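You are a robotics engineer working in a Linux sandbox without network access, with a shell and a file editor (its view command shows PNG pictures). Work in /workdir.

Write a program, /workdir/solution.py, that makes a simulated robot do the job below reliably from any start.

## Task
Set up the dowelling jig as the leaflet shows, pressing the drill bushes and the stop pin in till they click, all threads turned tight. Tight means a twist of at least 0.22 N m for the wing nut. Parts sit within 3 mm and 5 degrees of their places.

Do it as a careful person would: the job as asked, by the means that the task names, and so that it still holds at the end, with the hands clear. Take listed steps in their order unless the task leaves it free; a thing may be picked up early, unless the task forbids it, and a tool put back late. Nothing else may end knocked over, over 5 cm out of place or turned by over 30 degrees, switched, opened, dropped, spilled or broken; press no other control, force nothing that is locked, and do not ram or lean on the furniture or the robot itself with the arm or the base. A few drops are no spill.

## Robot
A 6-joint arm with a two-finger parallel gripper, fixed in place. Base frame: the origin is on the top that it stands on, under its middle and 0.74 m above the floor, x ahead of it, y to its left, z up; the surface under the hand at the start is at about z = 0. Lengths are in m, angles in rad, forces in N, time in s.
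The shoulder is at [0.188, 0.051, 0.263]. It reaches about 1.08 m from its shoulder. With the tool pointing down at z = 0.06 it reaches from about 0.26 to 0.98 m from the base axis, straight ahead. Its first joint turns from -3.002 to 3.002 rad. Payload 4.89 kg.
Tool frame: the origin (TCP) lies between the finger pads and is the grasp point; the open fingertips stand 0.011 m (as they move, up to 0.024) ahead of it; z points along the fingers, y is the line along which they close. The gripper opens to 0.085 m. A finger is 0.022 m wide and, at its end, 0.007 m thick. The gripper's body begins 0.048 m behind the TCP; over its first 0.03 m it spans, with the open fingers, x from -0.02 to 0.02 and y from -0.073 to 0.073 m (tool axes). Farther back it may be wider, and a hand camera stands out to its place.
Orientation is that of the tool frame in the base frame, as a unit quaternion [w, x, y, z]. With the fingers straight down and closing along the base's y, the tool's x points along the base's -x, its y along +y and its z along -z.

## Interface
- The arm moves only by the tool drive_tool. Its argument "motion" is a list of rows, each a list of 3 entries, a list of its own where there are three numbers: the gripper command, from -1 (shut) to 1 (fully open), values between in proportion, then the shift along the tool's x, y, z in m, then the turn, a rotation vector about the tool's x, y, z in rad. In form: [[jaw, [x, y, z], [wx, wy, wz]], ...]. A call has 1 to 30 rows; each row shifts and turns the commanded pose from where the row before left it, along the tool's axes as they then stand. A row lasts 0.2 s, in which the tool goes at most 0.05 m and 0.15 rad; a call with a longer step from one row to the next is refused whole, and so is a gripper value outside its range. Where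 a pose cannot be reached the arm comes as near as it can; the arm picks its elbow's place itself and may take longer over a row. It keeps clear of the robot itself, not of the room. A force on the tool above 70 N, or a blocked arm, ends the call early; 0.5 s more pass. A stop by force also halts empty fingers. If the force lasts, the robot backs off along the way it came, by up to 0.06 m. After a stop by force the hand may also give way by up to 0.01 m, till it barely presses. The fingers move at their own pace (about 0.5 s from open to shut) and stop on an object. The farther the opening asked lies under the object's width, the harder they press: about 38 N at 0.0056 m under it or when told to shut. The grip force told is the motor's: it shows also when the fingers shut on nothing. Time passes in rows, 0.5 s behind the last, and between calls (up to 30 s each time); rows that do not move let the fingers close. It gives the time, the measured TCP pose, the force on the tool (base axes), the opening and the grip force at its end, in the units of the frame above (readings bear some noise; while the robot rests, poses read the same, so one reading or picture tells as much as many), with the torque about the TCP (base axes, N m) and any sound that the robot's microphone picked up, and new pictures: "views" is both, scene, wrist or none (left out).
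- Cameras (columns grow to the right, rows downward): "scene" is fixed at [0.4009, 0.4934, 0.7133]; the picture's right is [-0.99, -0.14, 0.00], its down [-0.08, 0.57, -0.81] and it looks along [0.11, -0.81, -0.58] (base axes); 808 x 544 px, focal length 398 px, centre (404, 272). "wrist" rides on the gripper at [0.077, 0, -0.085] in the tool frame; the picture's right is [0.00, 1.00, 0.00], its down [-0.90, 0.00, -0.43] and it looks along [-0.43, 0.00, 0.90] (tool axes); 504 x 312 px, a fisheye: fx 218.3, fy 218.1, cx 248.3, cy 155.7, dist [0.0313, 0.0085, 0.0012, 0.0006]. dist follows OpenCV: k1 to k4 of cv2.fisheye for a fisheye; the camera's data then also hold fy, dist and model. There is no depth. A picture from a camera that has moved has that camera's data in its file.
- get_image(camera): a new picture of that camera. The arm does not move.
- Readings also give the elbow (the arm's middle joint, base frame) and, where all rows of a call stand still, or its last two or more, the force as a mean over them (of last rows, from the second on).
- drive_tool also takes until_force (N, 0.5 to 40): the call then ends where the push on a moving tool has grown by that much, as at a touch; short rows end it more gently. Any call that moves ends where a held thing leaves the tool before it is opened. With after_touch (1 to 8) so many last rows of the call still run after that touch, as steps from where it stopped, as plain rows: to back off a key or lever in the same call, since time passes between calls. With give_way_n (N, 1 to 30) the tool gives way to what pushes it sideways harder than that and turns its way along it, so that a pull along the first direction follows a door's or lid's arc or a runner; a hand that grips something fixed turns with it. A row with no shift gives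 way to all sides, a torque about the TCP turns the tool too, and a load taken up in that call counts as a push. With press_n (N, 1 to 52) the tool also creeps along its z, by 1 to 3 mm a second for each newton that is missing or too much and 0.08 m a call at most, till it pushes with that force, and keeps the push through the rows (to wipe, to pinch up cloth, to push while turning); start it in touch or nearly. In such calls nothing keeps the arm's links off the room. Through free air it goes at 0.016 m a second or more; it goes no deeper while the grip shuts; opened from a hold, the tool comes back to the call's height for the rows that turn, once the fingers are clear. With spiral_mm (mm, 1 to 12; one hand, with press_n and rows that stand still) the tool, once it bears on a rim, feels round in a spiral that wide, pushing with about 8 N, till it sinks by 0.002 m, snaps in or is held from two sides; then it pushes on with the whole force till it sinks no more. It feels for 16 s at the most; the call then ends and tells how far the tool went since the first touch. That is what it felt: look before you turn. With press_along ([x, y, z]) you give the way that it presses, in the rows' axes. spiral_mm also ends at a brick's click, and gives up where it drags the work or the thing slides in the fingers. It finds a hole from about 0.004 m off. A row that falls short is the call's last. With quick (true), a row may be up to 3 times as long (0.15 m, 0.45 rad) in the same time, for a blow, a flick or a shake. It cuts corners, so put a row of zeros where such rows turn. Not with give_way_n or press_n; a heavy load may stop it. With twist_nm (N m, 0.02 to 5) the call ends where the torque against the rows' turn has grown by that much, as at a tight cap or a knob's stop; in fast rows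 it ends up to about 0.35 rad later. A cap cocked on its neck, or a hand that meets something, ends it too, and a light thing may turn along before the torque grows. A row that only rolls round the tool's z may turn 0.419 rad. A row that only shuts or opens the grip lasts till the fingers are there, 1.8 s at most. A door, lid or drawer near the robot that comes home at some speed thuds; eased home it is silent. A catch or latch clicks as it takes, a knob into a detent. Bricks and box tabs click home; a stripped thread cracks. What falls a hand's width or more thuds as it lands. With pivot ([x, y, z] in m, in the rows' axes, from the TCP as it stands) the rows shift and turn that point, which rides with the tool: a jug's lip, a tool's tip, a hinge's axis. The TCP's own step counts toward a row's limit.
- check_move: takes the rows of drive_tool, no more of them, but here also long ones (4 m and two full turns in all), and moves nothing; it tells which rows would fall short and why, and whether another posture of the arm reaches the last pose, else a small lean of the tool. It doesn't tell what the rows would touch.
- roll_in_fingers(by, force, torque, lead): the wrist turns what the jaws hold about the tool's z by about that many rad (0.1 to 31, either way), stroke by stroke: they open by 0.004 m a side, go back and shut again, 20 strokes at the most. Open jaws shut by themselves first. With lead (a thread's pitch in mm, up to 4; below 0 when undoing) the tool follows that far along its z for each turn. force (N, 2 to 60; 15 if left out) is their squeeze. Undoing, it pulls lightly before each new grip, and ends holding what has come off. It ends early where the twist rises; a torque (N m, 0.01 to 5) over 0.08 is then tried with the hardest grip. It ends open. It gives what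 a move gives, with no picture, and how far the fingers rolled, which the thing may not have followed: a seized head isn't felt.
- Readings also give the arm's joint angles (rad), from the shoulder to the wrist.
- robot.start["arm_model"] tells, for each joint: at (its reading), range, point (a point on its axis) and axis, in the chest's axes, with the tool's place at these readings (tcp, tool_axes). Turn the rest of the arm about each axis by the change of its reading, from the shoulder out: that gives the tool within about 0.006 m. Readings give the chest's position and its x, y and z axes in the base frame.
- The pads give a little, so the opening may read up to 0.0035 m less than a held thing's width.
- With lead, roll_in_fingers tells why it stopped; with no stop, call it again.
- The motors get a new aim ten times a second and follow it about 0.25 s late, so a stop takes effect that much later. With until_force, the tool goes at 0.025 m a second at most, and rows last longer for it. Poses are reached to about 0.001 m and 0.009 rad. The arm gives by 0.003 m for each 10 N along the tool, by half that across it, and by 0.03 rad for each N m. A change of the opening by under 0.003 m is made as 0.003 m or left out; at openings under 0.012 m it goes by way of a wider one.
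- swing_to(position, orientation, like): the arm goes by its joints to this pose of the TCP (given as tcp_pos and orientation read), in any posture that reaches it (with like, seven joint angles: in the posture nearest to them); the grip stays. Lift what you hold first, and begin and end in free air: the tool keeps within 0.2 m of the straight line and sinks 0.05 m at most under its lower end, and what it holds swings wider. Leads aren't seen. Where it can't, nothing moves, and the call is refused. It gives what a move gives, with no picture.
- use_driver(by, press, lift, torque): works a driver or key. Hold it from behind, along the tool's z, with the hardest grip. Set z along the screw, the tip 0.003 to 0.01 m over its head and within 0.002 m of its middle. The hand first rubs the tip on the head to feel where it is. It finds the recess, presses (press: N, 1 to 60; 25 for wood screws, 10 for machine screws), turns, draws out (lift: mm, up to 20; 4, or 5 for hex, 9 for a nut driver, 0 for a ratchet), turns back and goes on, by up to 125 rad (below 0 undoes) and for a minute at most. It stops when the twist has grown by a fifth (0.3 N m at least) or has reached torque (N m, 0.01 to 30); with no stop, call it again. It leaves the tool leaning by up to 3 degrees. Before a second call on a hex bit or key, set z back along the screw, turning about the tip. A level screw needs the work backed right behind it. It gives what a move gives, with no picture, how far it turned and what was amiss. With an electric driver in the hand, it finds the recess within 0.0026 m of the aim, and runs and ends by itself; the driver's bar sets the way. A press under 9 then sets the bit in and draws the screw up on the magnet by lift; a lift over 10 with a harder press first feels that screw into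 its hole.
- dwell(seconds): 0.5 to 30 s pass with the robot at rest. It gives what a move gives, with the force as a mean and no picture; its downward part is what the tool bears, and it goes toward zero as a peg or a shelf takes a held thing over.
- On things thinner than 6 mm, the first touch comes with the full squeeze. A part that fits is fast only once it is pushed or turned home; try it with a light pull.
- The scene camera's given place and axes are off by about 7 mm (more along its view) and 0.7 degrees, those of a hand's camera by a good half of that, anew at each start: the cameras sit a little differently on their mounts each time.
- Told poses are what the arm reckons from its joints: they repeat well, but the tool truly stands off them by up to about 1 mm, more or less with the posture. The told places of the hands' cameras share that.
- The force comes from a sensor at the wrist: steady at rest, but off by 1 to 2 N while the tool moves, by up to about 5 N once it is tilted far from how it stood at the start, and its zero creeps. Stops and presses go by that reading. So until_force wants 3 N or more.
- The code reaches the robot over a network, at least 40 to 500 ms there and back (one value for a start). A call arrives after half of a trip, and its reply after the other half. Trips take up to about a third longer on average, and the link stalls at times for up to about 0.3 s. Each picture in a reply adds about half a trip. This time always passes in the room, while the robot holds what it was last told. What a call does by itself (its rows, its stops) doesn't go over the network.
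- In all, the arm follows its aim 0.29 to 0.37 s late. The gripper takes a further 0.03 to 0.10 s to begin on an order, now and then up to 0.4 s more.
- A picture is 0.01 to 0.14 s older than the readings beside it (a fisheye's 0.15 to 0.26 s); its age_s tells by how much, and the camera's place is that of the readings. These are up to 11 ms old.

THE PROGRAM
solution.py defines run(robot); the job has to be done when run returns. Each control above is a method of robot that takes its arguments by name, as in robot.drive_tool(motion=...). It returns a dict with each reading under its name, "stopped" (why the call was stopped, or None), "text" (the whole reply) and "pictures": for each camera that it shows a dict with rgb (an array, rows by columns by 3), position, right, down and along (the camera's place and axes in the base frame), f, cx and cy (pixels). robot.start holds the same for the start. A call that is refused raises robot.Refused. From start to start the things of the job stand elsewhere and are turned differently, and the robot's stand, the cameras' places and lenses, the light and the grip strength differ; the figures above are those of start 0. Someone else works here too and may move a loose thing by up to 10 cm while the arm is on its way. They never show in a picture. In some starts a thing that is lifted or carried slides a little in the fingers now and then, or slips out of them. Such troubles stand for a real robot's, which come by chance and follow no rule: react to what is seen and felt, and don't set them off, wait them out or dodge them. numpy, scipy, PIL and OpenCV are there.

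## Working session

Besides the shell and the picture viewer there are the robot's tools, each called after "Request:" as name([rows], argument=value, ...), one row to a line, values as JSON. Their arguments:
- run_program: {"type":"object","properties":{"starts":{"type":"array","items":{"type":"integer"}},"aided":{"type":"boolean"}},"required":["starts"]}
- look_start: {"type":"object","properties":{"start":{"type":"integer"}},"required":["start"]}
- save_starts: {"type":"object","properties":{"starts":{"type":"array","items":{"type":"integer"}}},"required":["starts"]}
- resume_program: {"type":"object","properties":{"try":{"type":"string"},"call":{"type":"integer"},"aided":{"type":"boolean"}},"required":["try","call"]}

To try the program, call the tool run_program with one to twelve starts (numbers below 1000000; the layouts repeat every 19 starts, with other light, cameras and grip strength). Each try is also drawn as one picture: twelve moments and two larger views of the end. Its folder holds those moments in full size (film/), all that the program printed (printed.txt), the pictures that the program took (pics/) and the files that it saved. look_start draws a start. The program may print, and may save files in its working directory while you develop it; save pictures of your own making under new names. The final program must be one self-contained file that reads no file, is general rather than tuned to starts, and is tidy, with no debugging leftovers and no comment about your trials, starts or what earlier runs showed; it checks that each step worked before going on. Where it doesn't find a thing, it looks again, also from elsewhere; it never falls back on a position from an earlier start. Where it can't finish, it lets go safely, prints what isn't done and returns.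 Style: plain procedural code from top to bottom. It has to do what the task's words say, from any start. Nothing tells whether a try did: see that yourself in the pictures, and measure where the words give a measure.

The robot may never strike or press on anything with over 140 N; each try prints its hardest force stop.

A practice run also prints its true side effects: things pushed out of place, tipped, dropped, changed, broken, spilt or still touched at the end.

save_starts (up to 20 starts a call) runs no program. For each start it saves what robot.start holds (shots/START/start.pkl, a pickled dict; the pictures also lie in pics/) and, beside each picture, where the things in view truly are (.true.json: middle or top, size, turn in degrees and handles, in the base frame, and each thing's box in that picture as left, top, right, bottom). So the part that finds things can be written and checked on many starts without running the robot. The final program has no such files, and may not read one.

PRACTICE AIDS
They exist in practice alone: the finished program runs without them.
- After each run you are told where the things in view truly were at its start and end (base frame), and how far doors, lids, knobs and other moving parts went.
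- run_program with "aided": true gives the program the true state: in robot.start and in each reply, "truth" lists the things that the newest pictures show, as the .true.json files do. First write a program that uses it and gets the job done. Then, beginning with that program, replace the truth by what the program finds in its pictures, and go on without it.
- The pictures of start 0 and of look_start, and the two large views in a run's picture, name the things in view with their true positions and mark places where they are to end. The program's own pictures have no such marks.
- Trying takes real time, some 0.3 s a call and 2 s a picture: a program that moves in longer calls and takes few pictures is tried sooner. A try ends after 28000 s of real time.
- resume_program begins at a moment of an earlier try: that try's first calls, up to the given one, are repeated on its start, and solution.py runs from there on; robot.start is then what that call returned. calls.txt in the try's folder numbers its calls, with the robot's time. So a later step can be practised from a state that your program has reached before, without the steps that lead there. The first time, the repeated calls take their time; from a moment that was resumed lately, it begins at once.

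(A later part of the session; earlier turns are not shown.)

Request:
run_program(starts=[20,22,24,25,26,27,28,29,30,31,32,33], aided=true)

```text
start 20: the program ran to its end; ended at 1207 s after 652 calls; force stops 0; side effects: none; picture: runs/021_start20/film.png
truly, at the start (base frame, m): jig riser middle [0.811, -0.352, 0.012], turned 19.0 degrees; jig riser middle [0.676, -0.279, 0.012], turned -152.0 degrees; guide bar middle [0.707, -0.184, 0.011], turned -46.0 degrees; red drill bush middle [0.365, 0.012, 0.012], turned 153.0 degrees; yellow drill bush middle [0.348, -0.204, 0.013], turned -52.0 degrees; blue drill bush middle [0.289, -0.139, 0.016], turned -154.0 degrees; stop pin middle [0.493, -0.014, 0.009], turned 19.0 degrees; wing nut middle [0.928, -0.459, 0.009], turned -172.0 degrees; wing nut middle [0.707, -0.462, 0.009], turned -68.0 degrees; jig leaflet middle [0.295, -0.363, 0.133], turned 132.0 degrees
truly, at the end (base frame, m): jig riser middle [0.451, -0.241, 0.03], turned 18.0 degrees; guide bar middle [0.529, -0.319, 0.053], turned 135.0 degrees; red drill bush middle [0.563, -0.353, 0.06], turned 29.0 degrees; yellow drill bush middle [0.529, -0.319, 0.06], turned 16.0 degrees; blue drill bush middle [0.495, -0.285, 0.06], turned -148.0 degrees; stop pin middle [0.613, -0.321, 0.023], turned 20.0 degrees; wing nut middle [0.451, -0.242, 0.075], turned -53.0 degrees; wing nut middle [0.607, -0.397, 0.075], turned -147.0 degrees; jig leaflet middle [0.295, -0.363, 0.133], turned 132.0 degrees
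lt 0 
 567  1052s  > fit blue bush
 578  1067s   inspect blue bush True J[297.1  65.8  16. ] tilt 0 | err [-0.4  0.2  0. ] true tilt 0 sc 0.53
 578  1067s   plan_grasp blue bush direct True hold 0 tilt 15/15 open 12  
 589  1086s   pick blue bush True J[297.5  65.6  76. ] tilt 0 | err [-0.5 -0.4  0. ] true tilt 0 sc 0.57
 596  1093s    carried True J[48.  23.7 95.9] tilt 0 | err [-0.3  0.  -0.1] true tilt 0
 598  1098s   insert blue bush True J[48.1 23.7 63.8] tilt 0 | err [-0.3  0.1 -0.2] true tilt 1 
 606  1108s    . {'until_force': 4} z 101.0 F [0.2, -1.0, 0.3] Tz 0.0 w 0.0 q -0.05 stopped in row 22: the force on the tool changed by as much as was asked
 607  1113s    . {'press_n': 15} z 100.0 F [-2.5, 2.2, 13.3] Tz 0.02 w 0.0 q -0.05  heard: snap
 609  1118s   press_home blue bush True J[48. 24. 60.] tilt 0 | err [-0.5 -0.2 -0. ] true tilt 0 
 609  1118s  fit blue bush True J[48. 24. 60.] tilt 0 | err [-0.5 -0.2 -0. ] true tilt 0 
 609  1118s  > fit stop pin
 619  1131s   inspect stop pin True J[ 241.1 -167.2    9. ] tilt 90 | err [-0.2  0.6  0. ] true tilt 90 sc 0.43
 619  1131s   plan_grasp stop pin direct True hold 0 tilt 30/60 open 12  
 628  1144s    . {'until_force': 5} z 25.8 F [1.3, 0.1, 0.0] Tz 0.04 w 29.9 q -0.90 stopped in row 19: the force on the tool changed by as much as was asked
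 631  1152s   pick stop pin True J[ 241.5 -167.2   69. ] tilt 90 | err [-0.5 -0.1  0. ] true tilt 90 sc 0.45
 636  1159s    carried True J[-59.9 -33.2  53.1] tilt 0 | err [-0.7  0.1  0.1] true tilt 0
 638  1161s    . {'until_force': 5} z 49.9 F [-0.9, -2.6, 1.8] Tz -0.27 w 17.9 q -0.45 stopped in row 9: the force on the tool changed by as much as was asked
 639  1164s    . {'press_n': 8, 'spiral_mm': 4} z 43.9 F [-8.6, -17.5, 13.1] Tz -0.04 w 17.9 q -0.44  the tool went since the first touch: [0.002, 0.002, -0.0059]
 639  1181s   insert stop pin True J[-61.2 -34.7  27.2] tilt 2 | err [ 0.2  0.3 -0.8] true tilt 5 
 647  1194s    . {'until_force': 4} z 71.2 F [0.3, -1.6, 0.4] Tz -0.01 w 0.0 q 0.04 stopped in row 19: the force on the tool changed by as much as was asked
 648  1198s    . {'press_n': 15} z 70.9 F [-2.4, 0.8, 15.8] Tz -0.01 w 0.0 q 0.04 
 649  1200s    . {'press_n': 28} z 66.4 F [-6.5, -0.1, 20.1] Tz -0.01 w 0.0 q 0.04  heard: snap
 651  1205s   press_home stop pin True J[-60. -33.  23.] tilt 0 | err [-1.8 -0.1 -0. ] true tilt 3 
 651  1205s  fit stop pin True J[-60. -33.  23.] tilt 0 | err [-1.8 -0.1 -0. ] true tilt 3 
The jig is set up.
real 1655 s

start 22: the program ran to its end; ended at 1190 s after 730 calls; force stops 0; side effects: none; picture: runs/021_start22/film.png
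truly, at the start (base frame, m): jig riser middle [0.665, -0.533, 0.012], turned 26.0 degrees; jig riser middle [0.708, -0.484, 0.012], turned 11.0 degrees; guide bar middle [0.708, -0.161, 0.011], turned -64.0 degrees; red drill bush middle [0.302, -0.195, 0.012], turned 61.0 degrees; yellow drill bush middle [0.565, -0.026, 0.013], turned 174.0 degrees; blue drill bush middle [0.526, 0.02, 0.016], turned -32.0 degrees; stop pin middle [0.491, -0.418, 0.009], turned -176.0 degrees; wing nut middle [0.865, -0.557, 0.009], turned -93.0 degrees; wing nut middle [0.857, -0.339, 0.009], turned 98.0 degrees
truly, at the end (base frame, m): jig riser middle [0.451, -0.242, 0.03], turned 29.0 degrees; guide bar middle [0.53, -0.32, 0.053], turned 135.0 degrees; red drill bush middle [0.564, -0.354, 0.06], turned 106.0 degrees; yellow drill bush middle [0.53, -0.32, 0.06], turned 105.0 degrees; blue drill bush middle [0.496, -0.286, 0.06], turned 81.0 degrees; stop pin middle [0.612, -0.322, 0.023], turned 5.0 degrees; wing nut middle [0.451, -0.242, 0.075], turned -130.0 degrees; wing nut middle [0.607, -0.397, 0.075], turned 95.0 degrees; jig leaflet middle [0.371, -0.55, 0.133], turned 128.0 degrees
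z 100.1 F [-9.6, 8.6, 37.9] Tz 0.04 w 0.0 q -0.06  heard: snap
 654  1065s   press_home blue bush True J[48. 24. 60.] tilt 0 | err [-0.9 -0.2  0. ] true tilt 0 
 654  1065s  fit blue bush True J[48. 24. 60.] tilt 0 | err [-0.9 -0.2  0. ] true tilt 0 
 654  1065s  > fit stop pin
 664  1077s   inspect stop pin True J[-41.6 120.1   9. ] tilt 90 | err [0.3 0.5 0. ] true tilt 90 sc 0.46
 664  1077s   plan_grasp stop pin direct False hold 0 tilt 0/90 open 12  
 675  1093s   pick stop pin True J[-41.6 119.9  69.3] tilt 90 | err [ 0.5 -0.4 -0.7] true tilt 90 sc 0.44
 681  1099s    carried True J[ 120. -200.   69.] tilt 90 | err [0.4 0.8 0. ] true tilt 90
 683  1100s    . {'until_force': 4} z 27.3 F [-0.7, 0.2, 0.8] Tz 0.02 w 18.0 q -0.91 stopped in row 12: the force on the tool changed by as much as was asked
 686  1108s   set_down stop pin None J[ 120.1 -199.6    8.9] tilt 90 | err [ 1.1 -2.4 -0.1] true tilt 90 
 696  1118s   inspect stop pin True J[ 122.7 -199.8    9. ] tilt 90 | err [-0.7 -0.4 -0. ] true tilt 90 sc 0.51
 696  1118s   plan_grasp stop pin direct True hold 0 tilt 30/60 open 12  
 706  1135s    . {'until_force': 5} z 26.1 F [-0.4, -0.5, 1.0] Tz 0.04 w 30.0 q 2.50 stopped in row 19: the force on the tool changed by as much as was asked
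 709  1143s   pick stop pin True J[ 122.9 -199.6   69. ] tilt 90 | err [-0.9  0.5  0. ] true tilt 90 sc 0.48
 714  1151s    carried True J[-60.1 -32.7  53.2] tilt 0 | err [-0.2  0.2  0.2] true tilt 1
 716  1152s    . {'until_force': 5} z 50.9 F [-1.1, -0.7, -0.4] Tz 0.04 w 17.6 q -0.44 stopped in row 10: the force on the tool changed by as much as was asked
 717  1154s    . {'press_n': 8, 'spiral_mm': 4} z 45.4 F [-0.5, 0.8, 0.5] Tz 0.03 w 17.6 q -0.45 stopped in row 6: it sank and bears again, or is held from two sides the tool went since the first touch: [-0.0001, 0.0003, -0.0052]
 717  1166s   insert stop pin True J[-60.  -32.4  28.1] tilt 1 | err [-0.4  0.1  0.1] true tilt 1 
 725  1178s    . {'until_force': 4} z 71.4 F [0.0, 0.2, 1.3] Tz 0.02 w 0.0 q 0.04 stopped in row 20: the force on the tool changed by as much as was asked
 726  1182s    . {'press_n': 15} z 71.3 F [-1.6, 1.7, 14.2] Tz 0.02 w 0.0 q 0.04 
 727  1184s    . {'press_n': 28} z 66.0 F [-4.1, 4.6, 19.0] Tz 0.03 w 0.0 q 0.04  heard: snap
 729  1188s   press_home stop pin True J[-60. -33.  23.] tilt 0 | err [0.  0.5 0. ] true tilt 1 
 729  1188s  fit stop pin True J[-60. -33.  23.] tilt 0 | err [0.  0.5 0. ] true tilt 1 
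The jig is set up.
real 1806 s

start 24: the program ran to its end; ended at 1487 s after 853 calls; force stops 0; side effects: none; picture: runs/021_start24/film.png
truly, at the start (base frame, m): jig riser middle [0.781, -0.44, 0.012], turned 4.0 degrees; jig riser middle [0.565, -0.025, 0.012], turned -138.0 degrees; guide bar middle [0.596, -0.148, 0.011], turned -4.0 degrees; red drill bush middle [0.503, -0.062, 0.012], turned -69.0 degrees; yellow drill bush middle [0.437, -0.388, 0.013], turned -118.0 degrees; blue drill bush middle [0.369, -0.204, 0.016], turned 76.0 degrees; stop pin middle [0.363, -0.321, 0.009], turned -97.0 degrees; wing nut middle [0.552, -0.392, 0.009], turned 34.0 degrees; wing nut middle [0.753, -0.049, 0.009], turned 73.0 degrees
truly, at the end (base frame, m): jig riser middle [0.44, -0.302, 0.03], turned -26.0 degrees; jig riser middle [0.661, -0.302, 0.03], turned -145.0 degrees; guide bar middle [0.551, -0.301, 0.053], turned 180.0 degrees; red drill bush middle [0.599, -0.302, 0.06], turned 105.0 degrees; yellow drill bush middle [0.551, -0.301, 0.06], turned 58.0 degrees; blue drill bush middle [0.503, -0.301, 0.06], turned 78.0 degrees; stop pin middle [0.61, -0.245, 0.023], turned 52.0 degrees; wing nut middle [0.66, -0.302, 0.075], turned 25.0 degrees; wing nut middle [0.44, -0.302, 0.075], turned 155.0 degrees; jig leaflet middle [0.605, -0.592, 0.133], turned -176.0 degrees
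r [-0.4  0.5 -0.5] true tilt 1 
 775  1360s    . {'until_force': 4} z 101.2 F [2.6, 0.4, 1.3] Tz 0.01 w 0.0 q -0.07 stopped in row 22: the force on the tool changed by as much as was asked
 776  1365s    . {'press_n': 15} z 100.1 F [-0.5, 2.7, 13.4] Tz 0.0 w 0.0 q -0.07  heard: snap
 778  1370s   press_home blue bush True J[48. 24. 60.] tilt 0 | err [-1.5 -0.7 -0. ] true tilt 0 
 778  1370s  fit blue bush True J[48. 24. 60.] tilt 0 | err [-1.5 -0.7 -0. ] true tilt 0 
 778  1370s  > fit stop pin
 788  1381s   inspect stop pin True J[186.8  42.7   9. ] tilt 90 | err [-0.3  0.6  0. ] true tilt 90 sc 0.49
 788  1381s   plan_grasp stop pin direct False hold 4 tilt 15/90 open 12  
 799  1402s   pick stop pin True J[186.9  42.5  68.3] tilt 90 | err [-0.4  0.7 -0.7] true tilt 90 sc 0.48
 806  1408s    carried True J[ -30.1 -229.8   69.2] tilt 90 | err [-0.5  0.1  0.2] true tilt 90
 808  1410s    . {'until_force': 4} z 27.0 F [1.5, 0.6, 1.0] Tz 0.01 w 38.0 q -1.39 stopped in row 12: the force on the tool changed by as much as was asked
 811  1419s   set_down stop pin None J[ -30.1 -229.8    9. ] tilt 90 | err [-1.5 -1.9 -0. ] true tilt 90 
 821  1432s   inspect stop pin True J[ -31.  -231.3    9. ] tilt 90 | err [-0.6 -0.4  0. ] true tilt 90 sc 0.5
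 821  1432s   plan_grasp stop pin direct True hold 0 tilt 30/60 open 12  
 830  1441s    . {'until_force': 5} z 25.9 F [1.8, -1.0, 3.2] Tz 0.06 w 30.4 q 0.22 stopped in row 19: the force on the tool changed by as much as was asked
 833  1450s   pick stop pin True J[ -30.5 -231.4   68.8] tilt 90 | err [-1.  -0.3 -0.2] true tilt 90 sc 0.49
 838  1456s    carried True J[-59.7 -33.4  53. ] tilt 0 | err [-0.8 -0.2 -0. ] true tilt 0
 840  1458s    . {'until_force': 5} z 48.8 F [1.9, 1.0, -6.6] Tz -0.12 w 18.0 q -0.54 stopped in row 10: the force on the tool changed by as much as was asked
 840  1461s   insert stop pin True J[-59.9 -32.8  31.4] tilt 0 | err [-0.5  0.1  0.4] true tilt 0 
 848  1474s    . {'until_force': 4} z 74.0 F [1.2, 0.4, 0.9] Tz 0.0 w 0.0 q 0.41 stopped in row 18: the force on the tool changed by as much as was asked
 849  1478s    . {'press_n': 15} z 71.0 F [0.3, 0.4, 12.8] Tz 0.0 w 0.0 q 0.41 
 850  1480s    . {'press_n': 28} z 65.9 F [-3.7, 2.7, 24.3] Tz 0.01 w 0.0 q 0.41  heard: snap
 852  1485s   press_home stop pin True J[-60. -33.  23.] tilt 0 | err [-0.5  0.3 -0. ] true tilt 0 
 852  1485s  fit stop pin True J[-60. -33.  23.] tilt 0 | err [-0.5  0.3 -0. ] true tilt 0 
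The jig is set up.
real 2044 s

start 25: the program ran to its end; ended at 1341 s after 723 calls; force stops 0; side effects: none; picture: runs/021_start25/film.png
truly, at the start (base frame, m): jig riser middle [0.192, -0.83, 0.012], turned 175.0 degrees; jig riser middle [0.131, -0.836, 0.012], turned -64.0 degrees; guide bar middle [0.29, -0.6, 0.011], turned -90.0 degrees; red drill bush middle [0.219, -0.218, 0.012], turned 68.0 degrees; yellow drill bush middle [0.252, -0.581, 0.013], turned -89.0 degrees; blue drill bush middle [0.38, -0.538, 0.016], turned -62.0 degrees; stop pin middle [0.299, -0.314, 0.009], turned -60.0 degrees; wing nut middle [0.152, -0.924, 0.009], turned -29.0 degrees; wing nut middle [0.301, -0.799, 0.009], turned 176.0 degrees; jig leaflet middle [-0.115, -0.549, 0.133], turned 96.0 degrees
truly, at the end (base frame, m): jig riser middle [0.148, -0.489, 0.03], turned -63.0 degrees; guide bar middle [0.148, -0.601, 0.053], turned 90.0 degrees; red drill bush middle [0.148, -0.649, 0.06], turned 59.0 degrees; yellow drill bush middle [0.148, -0.601, 0.06], turned -59.0 degrees; blue drill bush middle [0.148, -0.553, 0.06], turned -87.0 degrees; stop pin middle [0.205, -0.66, 0.023], turned -45.0 degrees; wing nut middle [0.148, -0.49, 0.075], turned -176.0 degrees; wing nut middle [0.148, -0.71, 0.075], turned -130.0 degrees; jig leaflet middle [-0.115, -0.549, 0.133], turned 96.0 degrees
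28.4] Tz 0.02 w 0.0 q -0.09 
 648  1214s    . {'press_n': 40} z 100.9 F [0.2, 12.7, 39.0] Tz 0.03 w 0.0 q -0.09  heard: snap
 650  1219s   press_home blue bush True J[48. 24. 60.] tilt 0 | err [-0.8 -0.2 -0. ] true tilt 0 
 650  1219s  fit blue bush True J[48. 24. 60.] tilt 0 | err [-0.8 -0.2 -0. ] true tilt 0 
 650  1219s  > fit stop pin
 660  1231s   inspect stop pin True J[ 286.9 -127.9    9. ] tilt 90 | err [-1.   0.4  0. ] true tilt 90 sc 0.44
 660  1231s   plan_grasp stop pin direct False hold 0 tilt 0/90 open 12  
 671  1252s   pick stop pin True J[ 287.5 -127.4   68.8] tilt 90 | err [-0.5  1.  -0.2] true tilt 90 sc 0.45
 676  1255s    carried True J[ 150.3 -200.1   68.7] tilt 90 | err [-0.2  1.1  0.7] true tilt 90
 678  1257s    . {'until_force': 4} z 28.1 F [0.3, 0.9, 0.8] Tz 0.01 w 18.0 q -0.17 stopped in row 12: the force on the tool changed by as much as was asked
 681  1266s   set_down stop pin None J[ 150.  -200.5    9.3] tilt 90 | err [2.2 1.8 0.3] true tilt 90 
 691  1278s   inspect stop pin True J[ 147.9 -198.5    9. ] tilt 90 | err [ 0.2 -0.3  0. ] true tilt 90 sc 0.44
 691  1278s   plan_grasp stop pin direct True hold 0 tilt 30/60 open 12  
 700  1292s    . {'until_force': 5} z 26.9 F [1.7, 0.8, -1.4] Tz -0.15 w 29.6 q -0.24 stopped in row 19: the force on the tool changed by as much as was asked
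 703  1301s   pick stop pin True J[ 148.1 -198.1   68.9] tilt 90 | err [-0.1 -0.1 -0.1] true tilt 90 sc 0.45
 708  1307s    carried True J[-59.6 -33.   52.8] tilt 0 | err [-0.3  0.4  0.8] true tilt 0
 710  1309s    . {'until_force': 5} z 54.9 F [-1.6, -0.9, 3.8] Tz -0.14 w 18.0 q -0.47 stopped in row 7: the force on the tool changed by as much as was asked
 711  1311s    . {'press_n': 8, 'spiral_mm': 4} z 46.6 F [-1.5, -1.4, 4.9] Tz -0.16 w 17.6 q -0.47 stopped in row 6: it sank and bears again, or is held from two sides the tool went since the first touch: [-0.0002, 0.0007, -0.0082]
 711  1316s   insert stop pin True J[-59.2 -32.8  29.2] tilt 0 | err [-0.5 -0.2  1.2] true tilt 0 
 719  1329s    . {'until_force': 4} z 71.7 F [-0.1, 0.5, 1.1] Tz 0.03 w 0.0 q 0.02 stopped in row 19: the force on the tool changed by as much as was asked
 720  1333s    . {'press_n': 15} z 67.0 F [-0.1, 5.2, 11.3] Tz 0.02 w 0.0 q 0.02  heard: snap
 722  1339s   press_home stop pin True J[-60. -33.  23.] tilt 0 | err [-0.3 -1.  -0. ] true tilt 0 
 722  1339s  fit stop pin True J[-60. -33.  23.] tilt 0 | err [-0.3 -1.  -0. ] true tilt 0 
The jig is set up.
real 2137 s

start 26: the program ran to its end; ended at 1390 s after 761 calls; force stops 0; side effects: none; picture: runs/021_start26/film.png
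truly, at the start (base frame, m): jig riser middle [0.478, 0.055, 0.012], turned -63.0 degrees; jig riser middle [0.297, -0.084, 0.012], turned 52.0 degrees; guide bar middle [0.515, -0.185, 0.011], turned -176.0 degrees; red drill bush middle [0.719, -0.229, 0.012], turned -66.0 degrees; yellow drill bush middle [0.792, 0.046, 0.013], turned -149.0 degrees; blue drill bush middle [0.874, 0.042, 0.016], turned -55.0 degrees; stop pin middle [0.941, -0.194, 0.009], turned 27.0 degrees; wing nut middle [0.411, 0.055, 0.009], turned -147.0 degrees; wing nut middle [0.368, -0.308, 0.009], turned 113.0 degrees
truly, at the end (base frame, m): jig riser middle [0.491, -0.048, 0.03], turned -78.0 degrees; jig riser middle [0.711, -0.048, 0.03], turned 73.0 degrees; guide bar middle [0.601, -0.048, 0.053], turned 0.0 degrees; red drill bush middle [0.553, -0.048, 0.06], turned -75.0 degrees; yellow drill bush middle [0.601, -0.048, 0.06], turned 30.0 degrees; blue drill bush middle [0.649, -0.048, 0.06], turned -69.0 degrees; stop pin middle [0.54, -0.105, 0.023], turned -29.0 degrees; wing nut middle [0.49, -0.048, 0.075], turned 170.0 degrees; wing nut middle [0.71, -0.048, 0.075], turned 6.0 degrees; jig leaflet middle [0.5, 0.229, 0.133], turned 7.0 degrees
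s   plan_grasp blue bush direct True hold 0 tilt 19/60 open 12  
 696  1269s   pick blue bush True J[151.  -92.6  72.1] tilt 73 | err [-0.   0.1  0.1] true tilt 72 sc 0.53
 703  1277s    carried True J[47.7 24.2 96. ] tilt 0 | err [ 0.3 -0.4  0. ] true tilt 1
 705  1282s   insert blue bush True J[47.9 23.8 68.4] tilt 0 | err [-0.5  0.2 -0.6] true tilt 0 
 714  1298s    . {'until_force': 4} z 101.2 F [0.0, -0.1, -1.2] Tz -0.04 w 0.0 q -0.05 stopped in row 22: the force on the tool changed by as much as was asked
 715  1303s    . {'press_n': 15} z 100.9 F [-1.7, 1.7, 14.9] Tz -0.03 w 0.0 q -0.05 
 716  1305s    . {'press_n': 28} z 100.2 F [-5.5, 3.4, 27.5] Tz -0.04 w 0.0 q -0.05  heard: snap
 718  1310s   press_home blue bush True J[48. 24. 60.] tilt 0 | err [-0.3  0.5  0. ] true tilt 0 
 718  1310s  fit blue bush True J[48. 24. 60.] tilt 0 | err [-0.3  0.5  0. ] true tilt 0 
 718  1310s  > fit stop pin
 728  1324s   inspect stop pin True J[ 340.8 -123.3    9. ] tilt 90 | err [ 0.9 -0.  -0. ] true tilt 90 sc 0.41
 728  1324s   plan_grasp stop pin direct True hold 0 tilt 30/60 open 12  
 737  1337s    . {'until_force': 5} z 25.8 F [-0.7, -0.2, -0.3] Tz -0.04 w 30.5 q -0.88 stopped in row 19: the force on the tool changed by as much as was asked
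 740  1346s   pick stop pin True J[ 339.8 -123.1   68.4] tilt 90 | err [0.9 1.2 0.4] true tilt 90 sc 0.41
 745  1352s    carried True J[-60.4 -32.5  52.9] tilt 0 | err [ 0.5  0.6 -1.1] true tilt 0
 747  1354s    . {'until_force': 5} z 51.4 F [1.1, 1.7, -2.3] Tz 0.23 w 18.0 q 0.01 stopped in row 8: the force on the tool changed by as much as was asked
 748  1357s    . {'press_n': 8, 'spiral_mm': 4} z 43.7 F [-0.2, 4.2, -1.0] Tz 0.34 w 18.0 q 0.00 stopped in row 6: it sank and bears again, or is held from two sides the tool went since the first touch: [-0.0014, -0.0005, -0.0052]
 748  1364s   insert stop pin True J[-62.1 -32.4  27.5] tilt 2 | err [-0.2  0.7 -1.5] true tilt 3 
 756  1376s    . {'until_force': 4} z 71.7 F [0.2, 0.5, -1.2] Tz -0.03 w 0.0 q -0.23 stopped in row 20: the force on the tool changed by as much as was asked
 757  1381s    . {'press_n': 15} z 70.2 F [-0.5, 3.0, 14.9] Tz -0.03 w 0.0 q -0.23 
 758  1382s    . {'press_n': 28} z 65.6 F [-3.4, 4.7, 25.7] Tz -0.06 w 0.0 q -0.23  heard: snap
 760  1388s   press_home stop pin True J[-60. -33.  23.] tilt 0 | err [0.8 0.1 0. ] true tilt 0 
 760  1388s  fit stop pin True J[-60. -33.  23.] tilt 0 | err [0.8 0.1 0. ] true tilt 0 
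The jig is set up.
real 2063 s

start 27: the program ran to its end; ended at 1070 s after 628 calls; force stops 0; side effects: none; picture: runs/021_start27/film.png
truly, at the start (base frame, m): jig riser middle [0.394, 0.073, 0.012], turned 168.0 degrees; jig riser middle [0.295, -0.212, 0.012], turned 77.0 degrees; guide bar middle [0.439, -0.368, 0.011], turned -81.0 degrees; red drill bush middle [0.683, -0.348, 0.012], turned 19.0 degrees; yellow drill bush middle [0.792, -0.397, 0.02], turned -178.0 degrees; blue drill bush middle [0.724, -0.556, 0.016], turned -55.0 degrees; stop pin middle [0.746, -0.487, 0.009], turned 45.0 degrees; wing nut middle [0.246, -0.117, 0.009], turned 53.0 degrees; wing nut middle [0.407, -0.009, 0.009], turned -77.0 degrees; jig leaflet middle [0.738, 0.027, 0.133], turned -33.0 degrees
truly, at the end (base frame, m): jig riser middle [0.681, -0.253, 0.03], turned 178.0 degrees; jig riser middle [0.525, -0.098, 0.03], turned 105.0 degrees; guide bar middle [0.602, -0.175, 0.053], turned -45.0 degrees; red drill bush middle [0.568, -0.141, 0.06], turned -104.0 degrees; yellow drill bush middle [0.602, -0.175, 0.06], turned -170.0 degrees; blue drill bush middle [0.636, -0.209, 0.06], turned -42.0 degrees; stop pin middle [0.52, -0.174, 0.023], turned -90.0 degrees; wing nut middle [0.68, -0.253, 0.075], turned 65.0 degrees; wing nut middle [0.525, -0.098, 0.075], turned -115.0 degrees; jig leaflet middle [0.738, 0.027, 0.133], turned -33.0 degrees
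ch as was asked
 571   953s    . {'press_n': 8, 'spiral_mm': 4} z 88.1 F [3.0, -1.4, 9.3] Tz 0.01 w 27.3 q 2.01  the tool went since the first touch: [-0.0024, -0.0007, 0.0001]
 571   971s   insert blue bush True J[46.6 21.6 62.1] tilt 0 | err [-0.9 -1.3  0.1] true tilt 0 
 579   983s    . {'until_force': 4} z 101.9 F [-0.2, -0.2, 0.5] Tz 0.01 w 0.0 q -0.04 stopped in row 21: the force on the tool changed by as much as was asked
 580   988s    . {'press_n': 15} z 101.7 F [-2.6, 0.4, 13.7] Tz 0.01 w 0.0 q -0.04 
 581   989s    . {'press_n': 28} z 101.5 F [-4.0, 3.5, 27.8] Tz 0.02 w 0.0 q -0.04 
 582   991s    . {'press_n': 40} z 100.4 F [-11.7, 5.9, 40.6] Tz 0.0 w 0.0 q -0.04  heard: snap
 584   996s   press_home blue bush True J[48. 24. 60.] tilt 0 | err [ 0.8 -0.6 -0. ] true tilt 0 
 584   996s  fit blue bush True J[48. 24. 60.] tilt 0 | err [ 0.8 -0.6 -0. ] true tilt 0 
 584   996s  > fit stop pin
 594  1008s   inspect stop pin True J[322.1 -96.1   9. ] tilt 90 | err [-0.2 -1.3  0. ] true tilt 90 sc 0.47
 594  1008s   plan_grasp stop pin direct True hold 0 tilt 30/60 open 12  
 604  1023s    . {'until_force': 5} z 26.3 F [0.2, -0.2, 0.2] Tz 0.02 w 30.0 q -1.73 stopped in row 19: the force on the tool changed by as much as was asked
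 607  1031s   pick stop pin True J[322.1 -96.2  68.4] tilt 90 | err [-0.3 -1.4 -0.6] true tilt 90 sc 0.42
 612  1038s    carried True J[-59.5 -32.5  53.2] tilt 0 | err [-0.2  0.3  0.2] true tilt 0
 614  1039s    . {'until_force': 5} z 53.6 F [-1.5, 1.9, -0.1] Tz -0.13 w 18.1 q 0.35 stopped in row 7: the force on the tool changed by as much as was asked
 615  1041s    . {'press_n': 8, 'spiral_mm': 4} z 46.5 F [-0.1, 0.8, -0.3] Tz -0.09 w 18.1 q 0.34 stopped in row 6: it sank and bears again, or is held from two sides the tool went since the first touch: [-0.0004, -0.0006, -0.0071]
 615  1045s   insert stop pin True J[-60.4 -33.1  29.7] tilt 2 | err [-0.3  0.6  0.7] true tilt 2 
 623  1057s    . {'until_force': 4} z 72.3 F [-0.4, -0.3, 0.5] Tz 0.01 w 0.0 q -0.11 stopped in row 19: the force on the tool changed by as much as was asked
 624  1062s    . {'press_n': 15} z 71.5 F [-1.5, 1.5, 14.0] Tz 0.01 w 0.0 q -0.11 
 625  1063s    . {'press_n': 28} z 66.2 F [-3.2, 4.0, 19.9] Tz -0.02 w 0.0 q -0.11  heard: snap
 627  1068s   press_home stop pin True J[-60. -33.  23.] tilt 0 | err [ 0.1  0.3 -0. ] true tilt 1 
 627  1068s  fit stop pin True J[-60. -33.  23.] tilt 0 | err [ 0.1  0.3 -0. ] true tilt 1 
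The jig is set up.
real 1857 s

start 28: the program ran to its end; ended at 587 s after 392 calls; force stops 0; side effects: none; picture: runs/021_start28/film.png
truly, at the start (base frame, m): jig riser middle [0.941, -0.01, 0.012], turned 134.0 degrees; jig riser middle [0.786, -0.289, 0.012], turned 94.0 degrees; guide bar middle [0.541, 0.033, 0.011], turned 168.0 degrees; red drill bush middle [0.203, -0.12, 0.012], turned -64.0 degrees; yellow drill bush middle [0.25, -0.3, 0.013], turned 91.0 degrees; blue drill bush middle [0.42, -0.25, 0.016], turned 158.0 degrees; stop pin middle [0.428, -0.087, 0.009], turned 60.0 degrees; wing nut middle [0.814, -0.085, 0.009], turned -123.0 degrees; wing nut middle [0.64, -0.283, 0.009], turned -47.0 degrees; jig leaflet middle [0.584, -0.478, 0.133], turned 173.0 degrees
truly, at the end (base frame, m): jig riser middle [0.711, -0.202, 0.03], turned 117.0 degrees; jig riser middle [0.49, -0.203, 0.03], turned 80.0 degrees; guide bar middle [0.6, -0.202, 0.053], turned 180.0 degrees; red drill bush middle [0.203, -0.12, 0.012], turned -64.0 degrees; yellow drill bush middle [0.25, -0.3, 0.013], turned 91.0 degrees; blue drill bush middle [0.42, -0.25, 0.016], turned 158.0 degrees; stop pin middle [0.428, -0.087, 0.009], turned 60.0 degrees; wing nut middle [0.814, -0.085, 0.009], turned -123.0 degrees; wing nut middle [0.655, -0.287, 0.011], turned 114.0 degrees; jig leaflet middle [0.584, -0.478, 0.133], turned 173.0 degrees
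.  106.3  11. ] tilt 0 | err [0.5 0.1 0. ] true tilt 0 dyaw 0.2 sc 0.53
 277   408s   plan_grasp wing nut direct False hold 0 tilt 0/0 open 5  
 286   420s    . {'until_force': 5} z 58.3 F [0.1, -1.3, 0.3] Tz -0.01 w 47.2 q 0.13 stopped in row 7: the force on the tool changed by as much as was asked
 289   426s   pick wing nut False J[-54.1 106.2  11. ] tilt 0 | err [0.5 0.2 0. ] true tilt 0 dyaw 0.2 sc 0.53
 301   444s   inspect wing nut True J[-53.9 106.2  11. ] tilt 0 | err [0.4 0.1 0. ] true tilt 0 dyaw -0.1 sc 0.52
 301   444s   plan_grasp wing nut direct False hold 2 tilt 15/15 open 5  
 314   465s   pick wing nut False J[-53.9 106.2  11. ] tilt 0 | err [-0.6  3.1  0. ] true tilt 0 dyaw -69.0 sc 0.54
 324   476s   inspect wing nut True J[-54.8 108.   11. ] tilt 0 | err [0.3 1.3 0. ] true tilt 0 dyaw 0.2 sc 0.57
 324   476s   plan_grasp wing nut direct False hold 1 tilt 0/0 open 5  
 327   488s    . {} z 93.3 F [-0.5, -0.7, -0.5] Tz -0.01 w 85.2 q -1.45 
 334   494s    . {'until_force': 5} z 53.3 F [-0.6, -0.6, 0.8] Tz 0.02 w 45.2 q -1.45 stopped in row 10: the force on the tool changed by as much as was asked
 337   501s   pick wing nut False J[-54.9 107.9  11. ] tilt 0 | err [0.4 1.4 0. ] true tilt 0 dyaw 0.1 sc 0.58
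 347   514s   inspect wing nut True J[-54.9 108.2  11. ] tilt 0 | err [0.4 1.2 0. ] true tilt 0 dyaw -0.2 sc 0.55
 347   514s   plan_grasp wing nut direct False hold 1 tilt 0/0 open 5  
 356   525s    . {'until_force': 5} z 52.9 F [-0.2, -1.8, -0.3] Tz 0.02 w 45.2 q 1.70 stopped in row 9: the force on the tool changed by as much as was asked
 359   531s   pick wing nut False J[-54.8 108.3  11. ] tilt 0 | err [0.3 1.1 0. ] true tilt 0 dyaw -0.4 sc 0.56
 369   543s   inspect wing nut True J[-55.  108.1  11. ] tilt 0 | err [0.5 1.3 0. ] true tilt 0 dyaw -0.3 sc 0.54
 369   543s   plan_grasp wing nut None  
 379   564s   inspect wing nut True J[-55.  108.5  11. ] tilt 0 | err [0.5 0.9 0. ] true tilt 0 dyaw -0.1 sc 0.56
 379   564s   plan_grasp wing nut direct False hold 1 tilt 0/0 open 5  
 388   579s    . {'until_force': 5} z 53.1 F [-0.4, -0.4, 1.0] Tz 0.0 w 45.2 q -1.44 stopped in row 10: the force on the tool changed by as much as was asked
 391   586s   pick wing nut False J[-55.1 108.4  11. ] tilt 0 | err [0.6 1.  0. ] true tilt 0 dyaw -0.1 sc 0.57
 391   586s  fit wing nut False J[-55.1 108.4  11. ] tilt 0 | err [0.6 1.  0. ] true tilt 0 dyaw -0.1 
Not done: wing nut, wing nut, red bush, yellow bush, blue bush, stop pin.
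real 1106 s

start 29: the program ran to its end; ended at 1409 s after 744 calls; force stops 0; side effects: none; picture: runs/021_start29/film.png
truly, at the start (base frame, m): jig riser middle [0.49, -0.105, 0.012], turned -108.0 degrees; jig riser middle [0.865, -0.106, 0.012], turned -157.0 degrees; guide bar middle [0.577, -0.156, 0.011], turned 0.0 degrees; red drill bush middle [0.356, -0.42, 0.012], turned -78.0 degrees; yellow drill bush middle [0.369, -0.076, 0.013], turned -67.0 degrees; blue drill bush middle [0.54, -0.4, 0.016], turned -33.0 degrees; stop pin middle [0.643, -0.091, 0.009], turned 122.0 degrees; wing nut middle [0.93, -0.388, 0.009], turned 123.0 degrees; wing nut middle [0.926, -0.277, 0.009], turned -156.0 degrees
truly, at the end (base frame, m): jig riser middle [0.711, -0.302, 0.03], turned -110.0 degrees; jig riser middle [0.49, -0.302, 0.03], turned 151.0 degrees; guide bar middle [0.599, -0.301, 0.053], turned 180.0 degrees; red drill bush middle [0.647, -0.302, 0.06], turned 107.0 degrees; yellow drill bush middle [0.599, -0.301, 0.06], turned 121.0 degrees; blue drill bush middle [0.551, -0.301, 0.06], turned -19.0 degrees; stop pin middle [0.66, -0.245, 0.023], turned 29.0 degrees; wing nut middle [0.71, -0.302, 0.075], turned -144.0 degrees; wing nut middle [0.49, -0.302, 0.075], turned -89.0 degrees; jig leaflet middle [0.656, -0.541, 0.133], turned 178.0 degrees
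': 5} z 105.0 F [-0.4, -0.2, 0.8] Tz 0.0 w 27.3 q 1.84 stopped in row 8: the force on the tool changed by as much as was asked
 690  1304s    . {'press_n': 8, 'spiral_mm': 4} z 87.9 F [-0.4, -1.6, 0.9] Tz 0.0 w 27.3 q 1.84 stopped in row 6: it sank and bears again, or is held from two sides the tool went since the first touch: [-0.0004, 0.0002, -0.0171]
 690  1308s   insert blue bush True J[48.7 23.7 61.7] tilt 0 | err [-0.9 -1.3 -0.3] true tilt 0 
 698  1321s    . {'until_force': 4} z 101.5 F [-1.3, -0.2, 0.8] Tz 0.0 w 0.0 q -0.00 stopped in row 22: the force on the tool changed by as much as was asked
 699  1326s    . {'press_n': 15} z 100.3 F [-4.3, 3.6, 14.0] Tz 0.0 w 0.0 q -0.00  heard: snap
 701  1332s   press_home blue bush True J[48. 24. 60.] tilt 0 | err [ 0.8 -1.6  0. ] true tilt 0 
 701  1332s  fit blue bush True J[48. 24. 60.] tilt 0 | err [ 0.8 -1.6  0. ] true tilt 0 
 701  1332s  > fit stop pin
 711  1346s   inspect stop pin True J[ -42.4 -187.7    9. ] tilt 90 | err [ 0.  -0.3 -0. ] true tilt 90 sc 0.4
 711  1346s   plan_grasp stop pin direct True hold 0 tilt 30/60 open 12  
 720  1356s    . {'until_force': 5} z 26.0 F [-2.3, 0.0, 1.8] Tz -0.08 w 30.4 q -2.69 stopped in row 19: the force on the tool changed by as much as was asked
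 723  1365s   pick stop pin True J[ -42.5 -188.    68.5] tilt 90 | err [ 0.2 -0.   0.5] true tilt 90 sc 0.42
 728  1373s    carried True J[-59.8 -33.1  53.3] tilt 0 | err [-0.2 -1.  -0.7] true tilt 0
 730  1375s    . {'until_force': 5} z 52.5 F [-1.4, 1.6, 4.2] Tz 0.34 w 17.9 q -0.52 stopped in row 8: the force on the tool changed by as much as was asked
 731  1378s    . {'press_n': 8, 'spiral_mm': 4} z 44.8 F [-1.2, 2.0, 4.2] Tz 0.47 w 17.9 q -0.51 stopped in row 6: it sank and bears again, or is held from two sides the tool went since the first touch: [0.0, 0.0003, -0.0075]
 731  1381s   insert stop pin True J[-59.8 -33.4  27.6] tilt 1 | err [-0.2 -0.7 -0.4] true tilt 1 
 739  1395s    . {'until_force': 4} z 71.1 F [0.3, -0.5, 0.1] Tz 0.0 w 0.0 q 0.45 stopped in row 20: the force on the tool changed by as much as was asked
 740  1400s    . {'press_n': 15} z 67.8 F [-2.6, 0.9, 11.1] Tz 0.0 w 0.0 q 0.45 
 741  1402s    . {'press_n': 28} z 65.8 F [-8.3, 3.9, 28.5] Tz 0.0 w 0.0 q 0.45  heard: snap
 743  1407s   press_home stop pin True J[-60. -33.  23.] tilt 0 | err [ 0.  -1.1  0. ] true tilt 0 
 743  1407s  fit stop pin True J[-60. -33.  23.] tilt 0 | err [ 0.  -1.1  0. ] true tilt 0 
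The jig is set up.
real 2195 s

start 30: the program ran to its end; ended at 742 s after 495 calls; force stops 0; side effects: none; picture: runs/021_start30/film.png
truly, at the start (base frame, m): jig riser middle [0.785, -0.136, 0.012], turned -34.0 degrees; jig riser middle [0.849, -0.242, 0.012], turned -24.0 degrees; guide bar middle [0.636, -0.035, 0.011], turned -118.0 degrees; red drill bush middle [0.434, -0.125, 0.012], turned -39.0 degrees; yellow drill bush middle [0.347, -0.133, 0.013], turned -155.0 degrees; blue drill bush middle [0.209, -0.251, 0.016], turned 21.0 degrees; stop pin middle [0.315, -0.367, 0.009], turned -62.0 degrees; wing nut middle [0.578, -0.386, 0.009], turned -82.0 degrees; wing nut middle [0.957, -0.354, 0.009], turned -118.0 degrees; jig leaflet middle [0.547, -0.556, 0.133], turned 174.0 degrees
truly, at the end (base frame, m): jig riser middle [0.711, -0.302, 0.03], turned -36.0 degrees; jig riser middle [0.49, -0.302, 0.03], turned -53.0 degrees; guide bar middle [0.601, -0.302, 0.053], turned -180.0 degrees; red drill bush middle [0.434, -0.125, 0.012], turned -39.0 degrees; yellow drill bush middle [0.347, -0.133, 0.013], turned -155.0 degrees; blue drill bush middle [0.209, -0.251, 0.016], turned 21.0 degrees; stop pin middle [0.315, -0.367, 0.009], turned -62.0 degrees; wing nut middle [0.71, -0.302, 0.082], turned 65.0 degrees; wing nut middle [0.957, -0.354, 0.009], turned -118.0 degrees; jig leaflet middle [0.547, -0.556, 0.133], turned 174.0 degrees
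ing nut True J[ 22.3 108.6   9. ] tilt 90 | err [ 0.8 -0.2  0. ] true tilt 90 dyaw 1.1 sc 0.56
 235   354s   plan_grasp wing nut direct False hold 6 tilt 0/90 open 12  
 247   378s   pick wing nut True J[ 22.5 108.2  69. ] tilt 90 | err [3.7 1.2 0. ] true tilt 92 dyaw 0.0 sc 0.57
 254   384s    carried True J[  -0.1 -169.9   68.8] tilt 90 | err [ 3.   1.4 -0.2] true tilt 91 dyaw -0.3
 256   386s    . {'until_force': 4} z 27.2 F [0.1, 0.0, 0.2] Tz 0.0 w 15.9 q -2.53 stopped in row 12: the force on the tool changed by as much as was asked
 259   394s   set_down wing nut None J[  -0.2 -170.     9.1] tilt 90 | err [4.1 0.5 0.1] true tilt 90 dyaw -2.3 
 269   405s   inspect wing nut True J[   3.8 -170.7    9. ] tilt 90 | err [0.1 1.2 0. ] true tilt 90 dyaw -3.5 sc 0.54
 269   405s   plan_grasp wing nut direct True hold 0 tilt 38/53 open 12  
 279   423s    . {'until_force': 5} z 22.3 F [-0.3, 1.4, 1.0] Tz -0.15 w 54.3 q 1.97 stopped in row 19: the force on the tool changed by as much as was asked
 282   433s   pick wing nut True J[   4.5 -170.3   69.2] tilt 90 | err [-0.6 -0.3  0.2] true tilt 90 dyaw -0.8 sc 0.56
 289   442s    carried True J[-110.1   23.4  104.7] tilt 0 | err [-0.1  0.7  0.7] true tilt 1 dyaw -15.5
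 291   444s    . {'until_force': 5} z 95.0 F [-0.7, 2.1, 0.5] Tz -0.21 w 41.1 q -0.09 stopped in row 9: the force on the tool changed by as much as was asked
 291   446s   insert wing nut True J[-109.3   24.5   83.6] tilt 0 | err [0.1 0.5 1.6] true tilt 0 dyaw -16.6 
 301   464s    . {'twist_nm': 0.12} z 93.2 F [-1.0, -0.8, -0.4] Tz 0.03 w 18.0 q 0.89 stopped in row 5: the held thing left the tool
 302   467s   run_down wing nut True J[-110.   24.   75.] tilt 0 | err [ 0.8  1.  -7. ] true tilt 0 dyaw -61.5 
 305   473s   bears_on_bar wing nut False J[-110.   24.   75.] tilt 0 | err [ 0.8  1.  -7. ] true tilt 0 dyaw -61.5 
 324   495s   measure_on_seat wing nut False J[-110.   24.   75.] tilt 0 | err [ 0.8  1.  -7. ] true tilt 0 dyaw -61.5 sc 0.17
 324   495s   inspect wing nut False J[-110.   24.   75.] tilt 0 | err [ 0.8  1.  -7. ] true tilt 0 dyaw -61.5 
 339   511s   candidates wing nut 1  
 349   530s   inspect wing nut False no pose sc 0.16
 389   578s   candidates wing nut 1  
 404   614s   inspect wing nut False no pose sc 0.23
 479   699s   candidates wing nut 1  
 494   738s   inspect wing nut False no pose sc 0.19
 494   738s  fit wing nut False no pose 
Not done: wing nut, wing nut, red bush, yellow bush, blue bush, stop pin.
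real 1303 s

start 31: the program ran to its end; ended at 1096 s after 664 calls; force stops 0; side effects: none; picture: runs/021_start31/film.png
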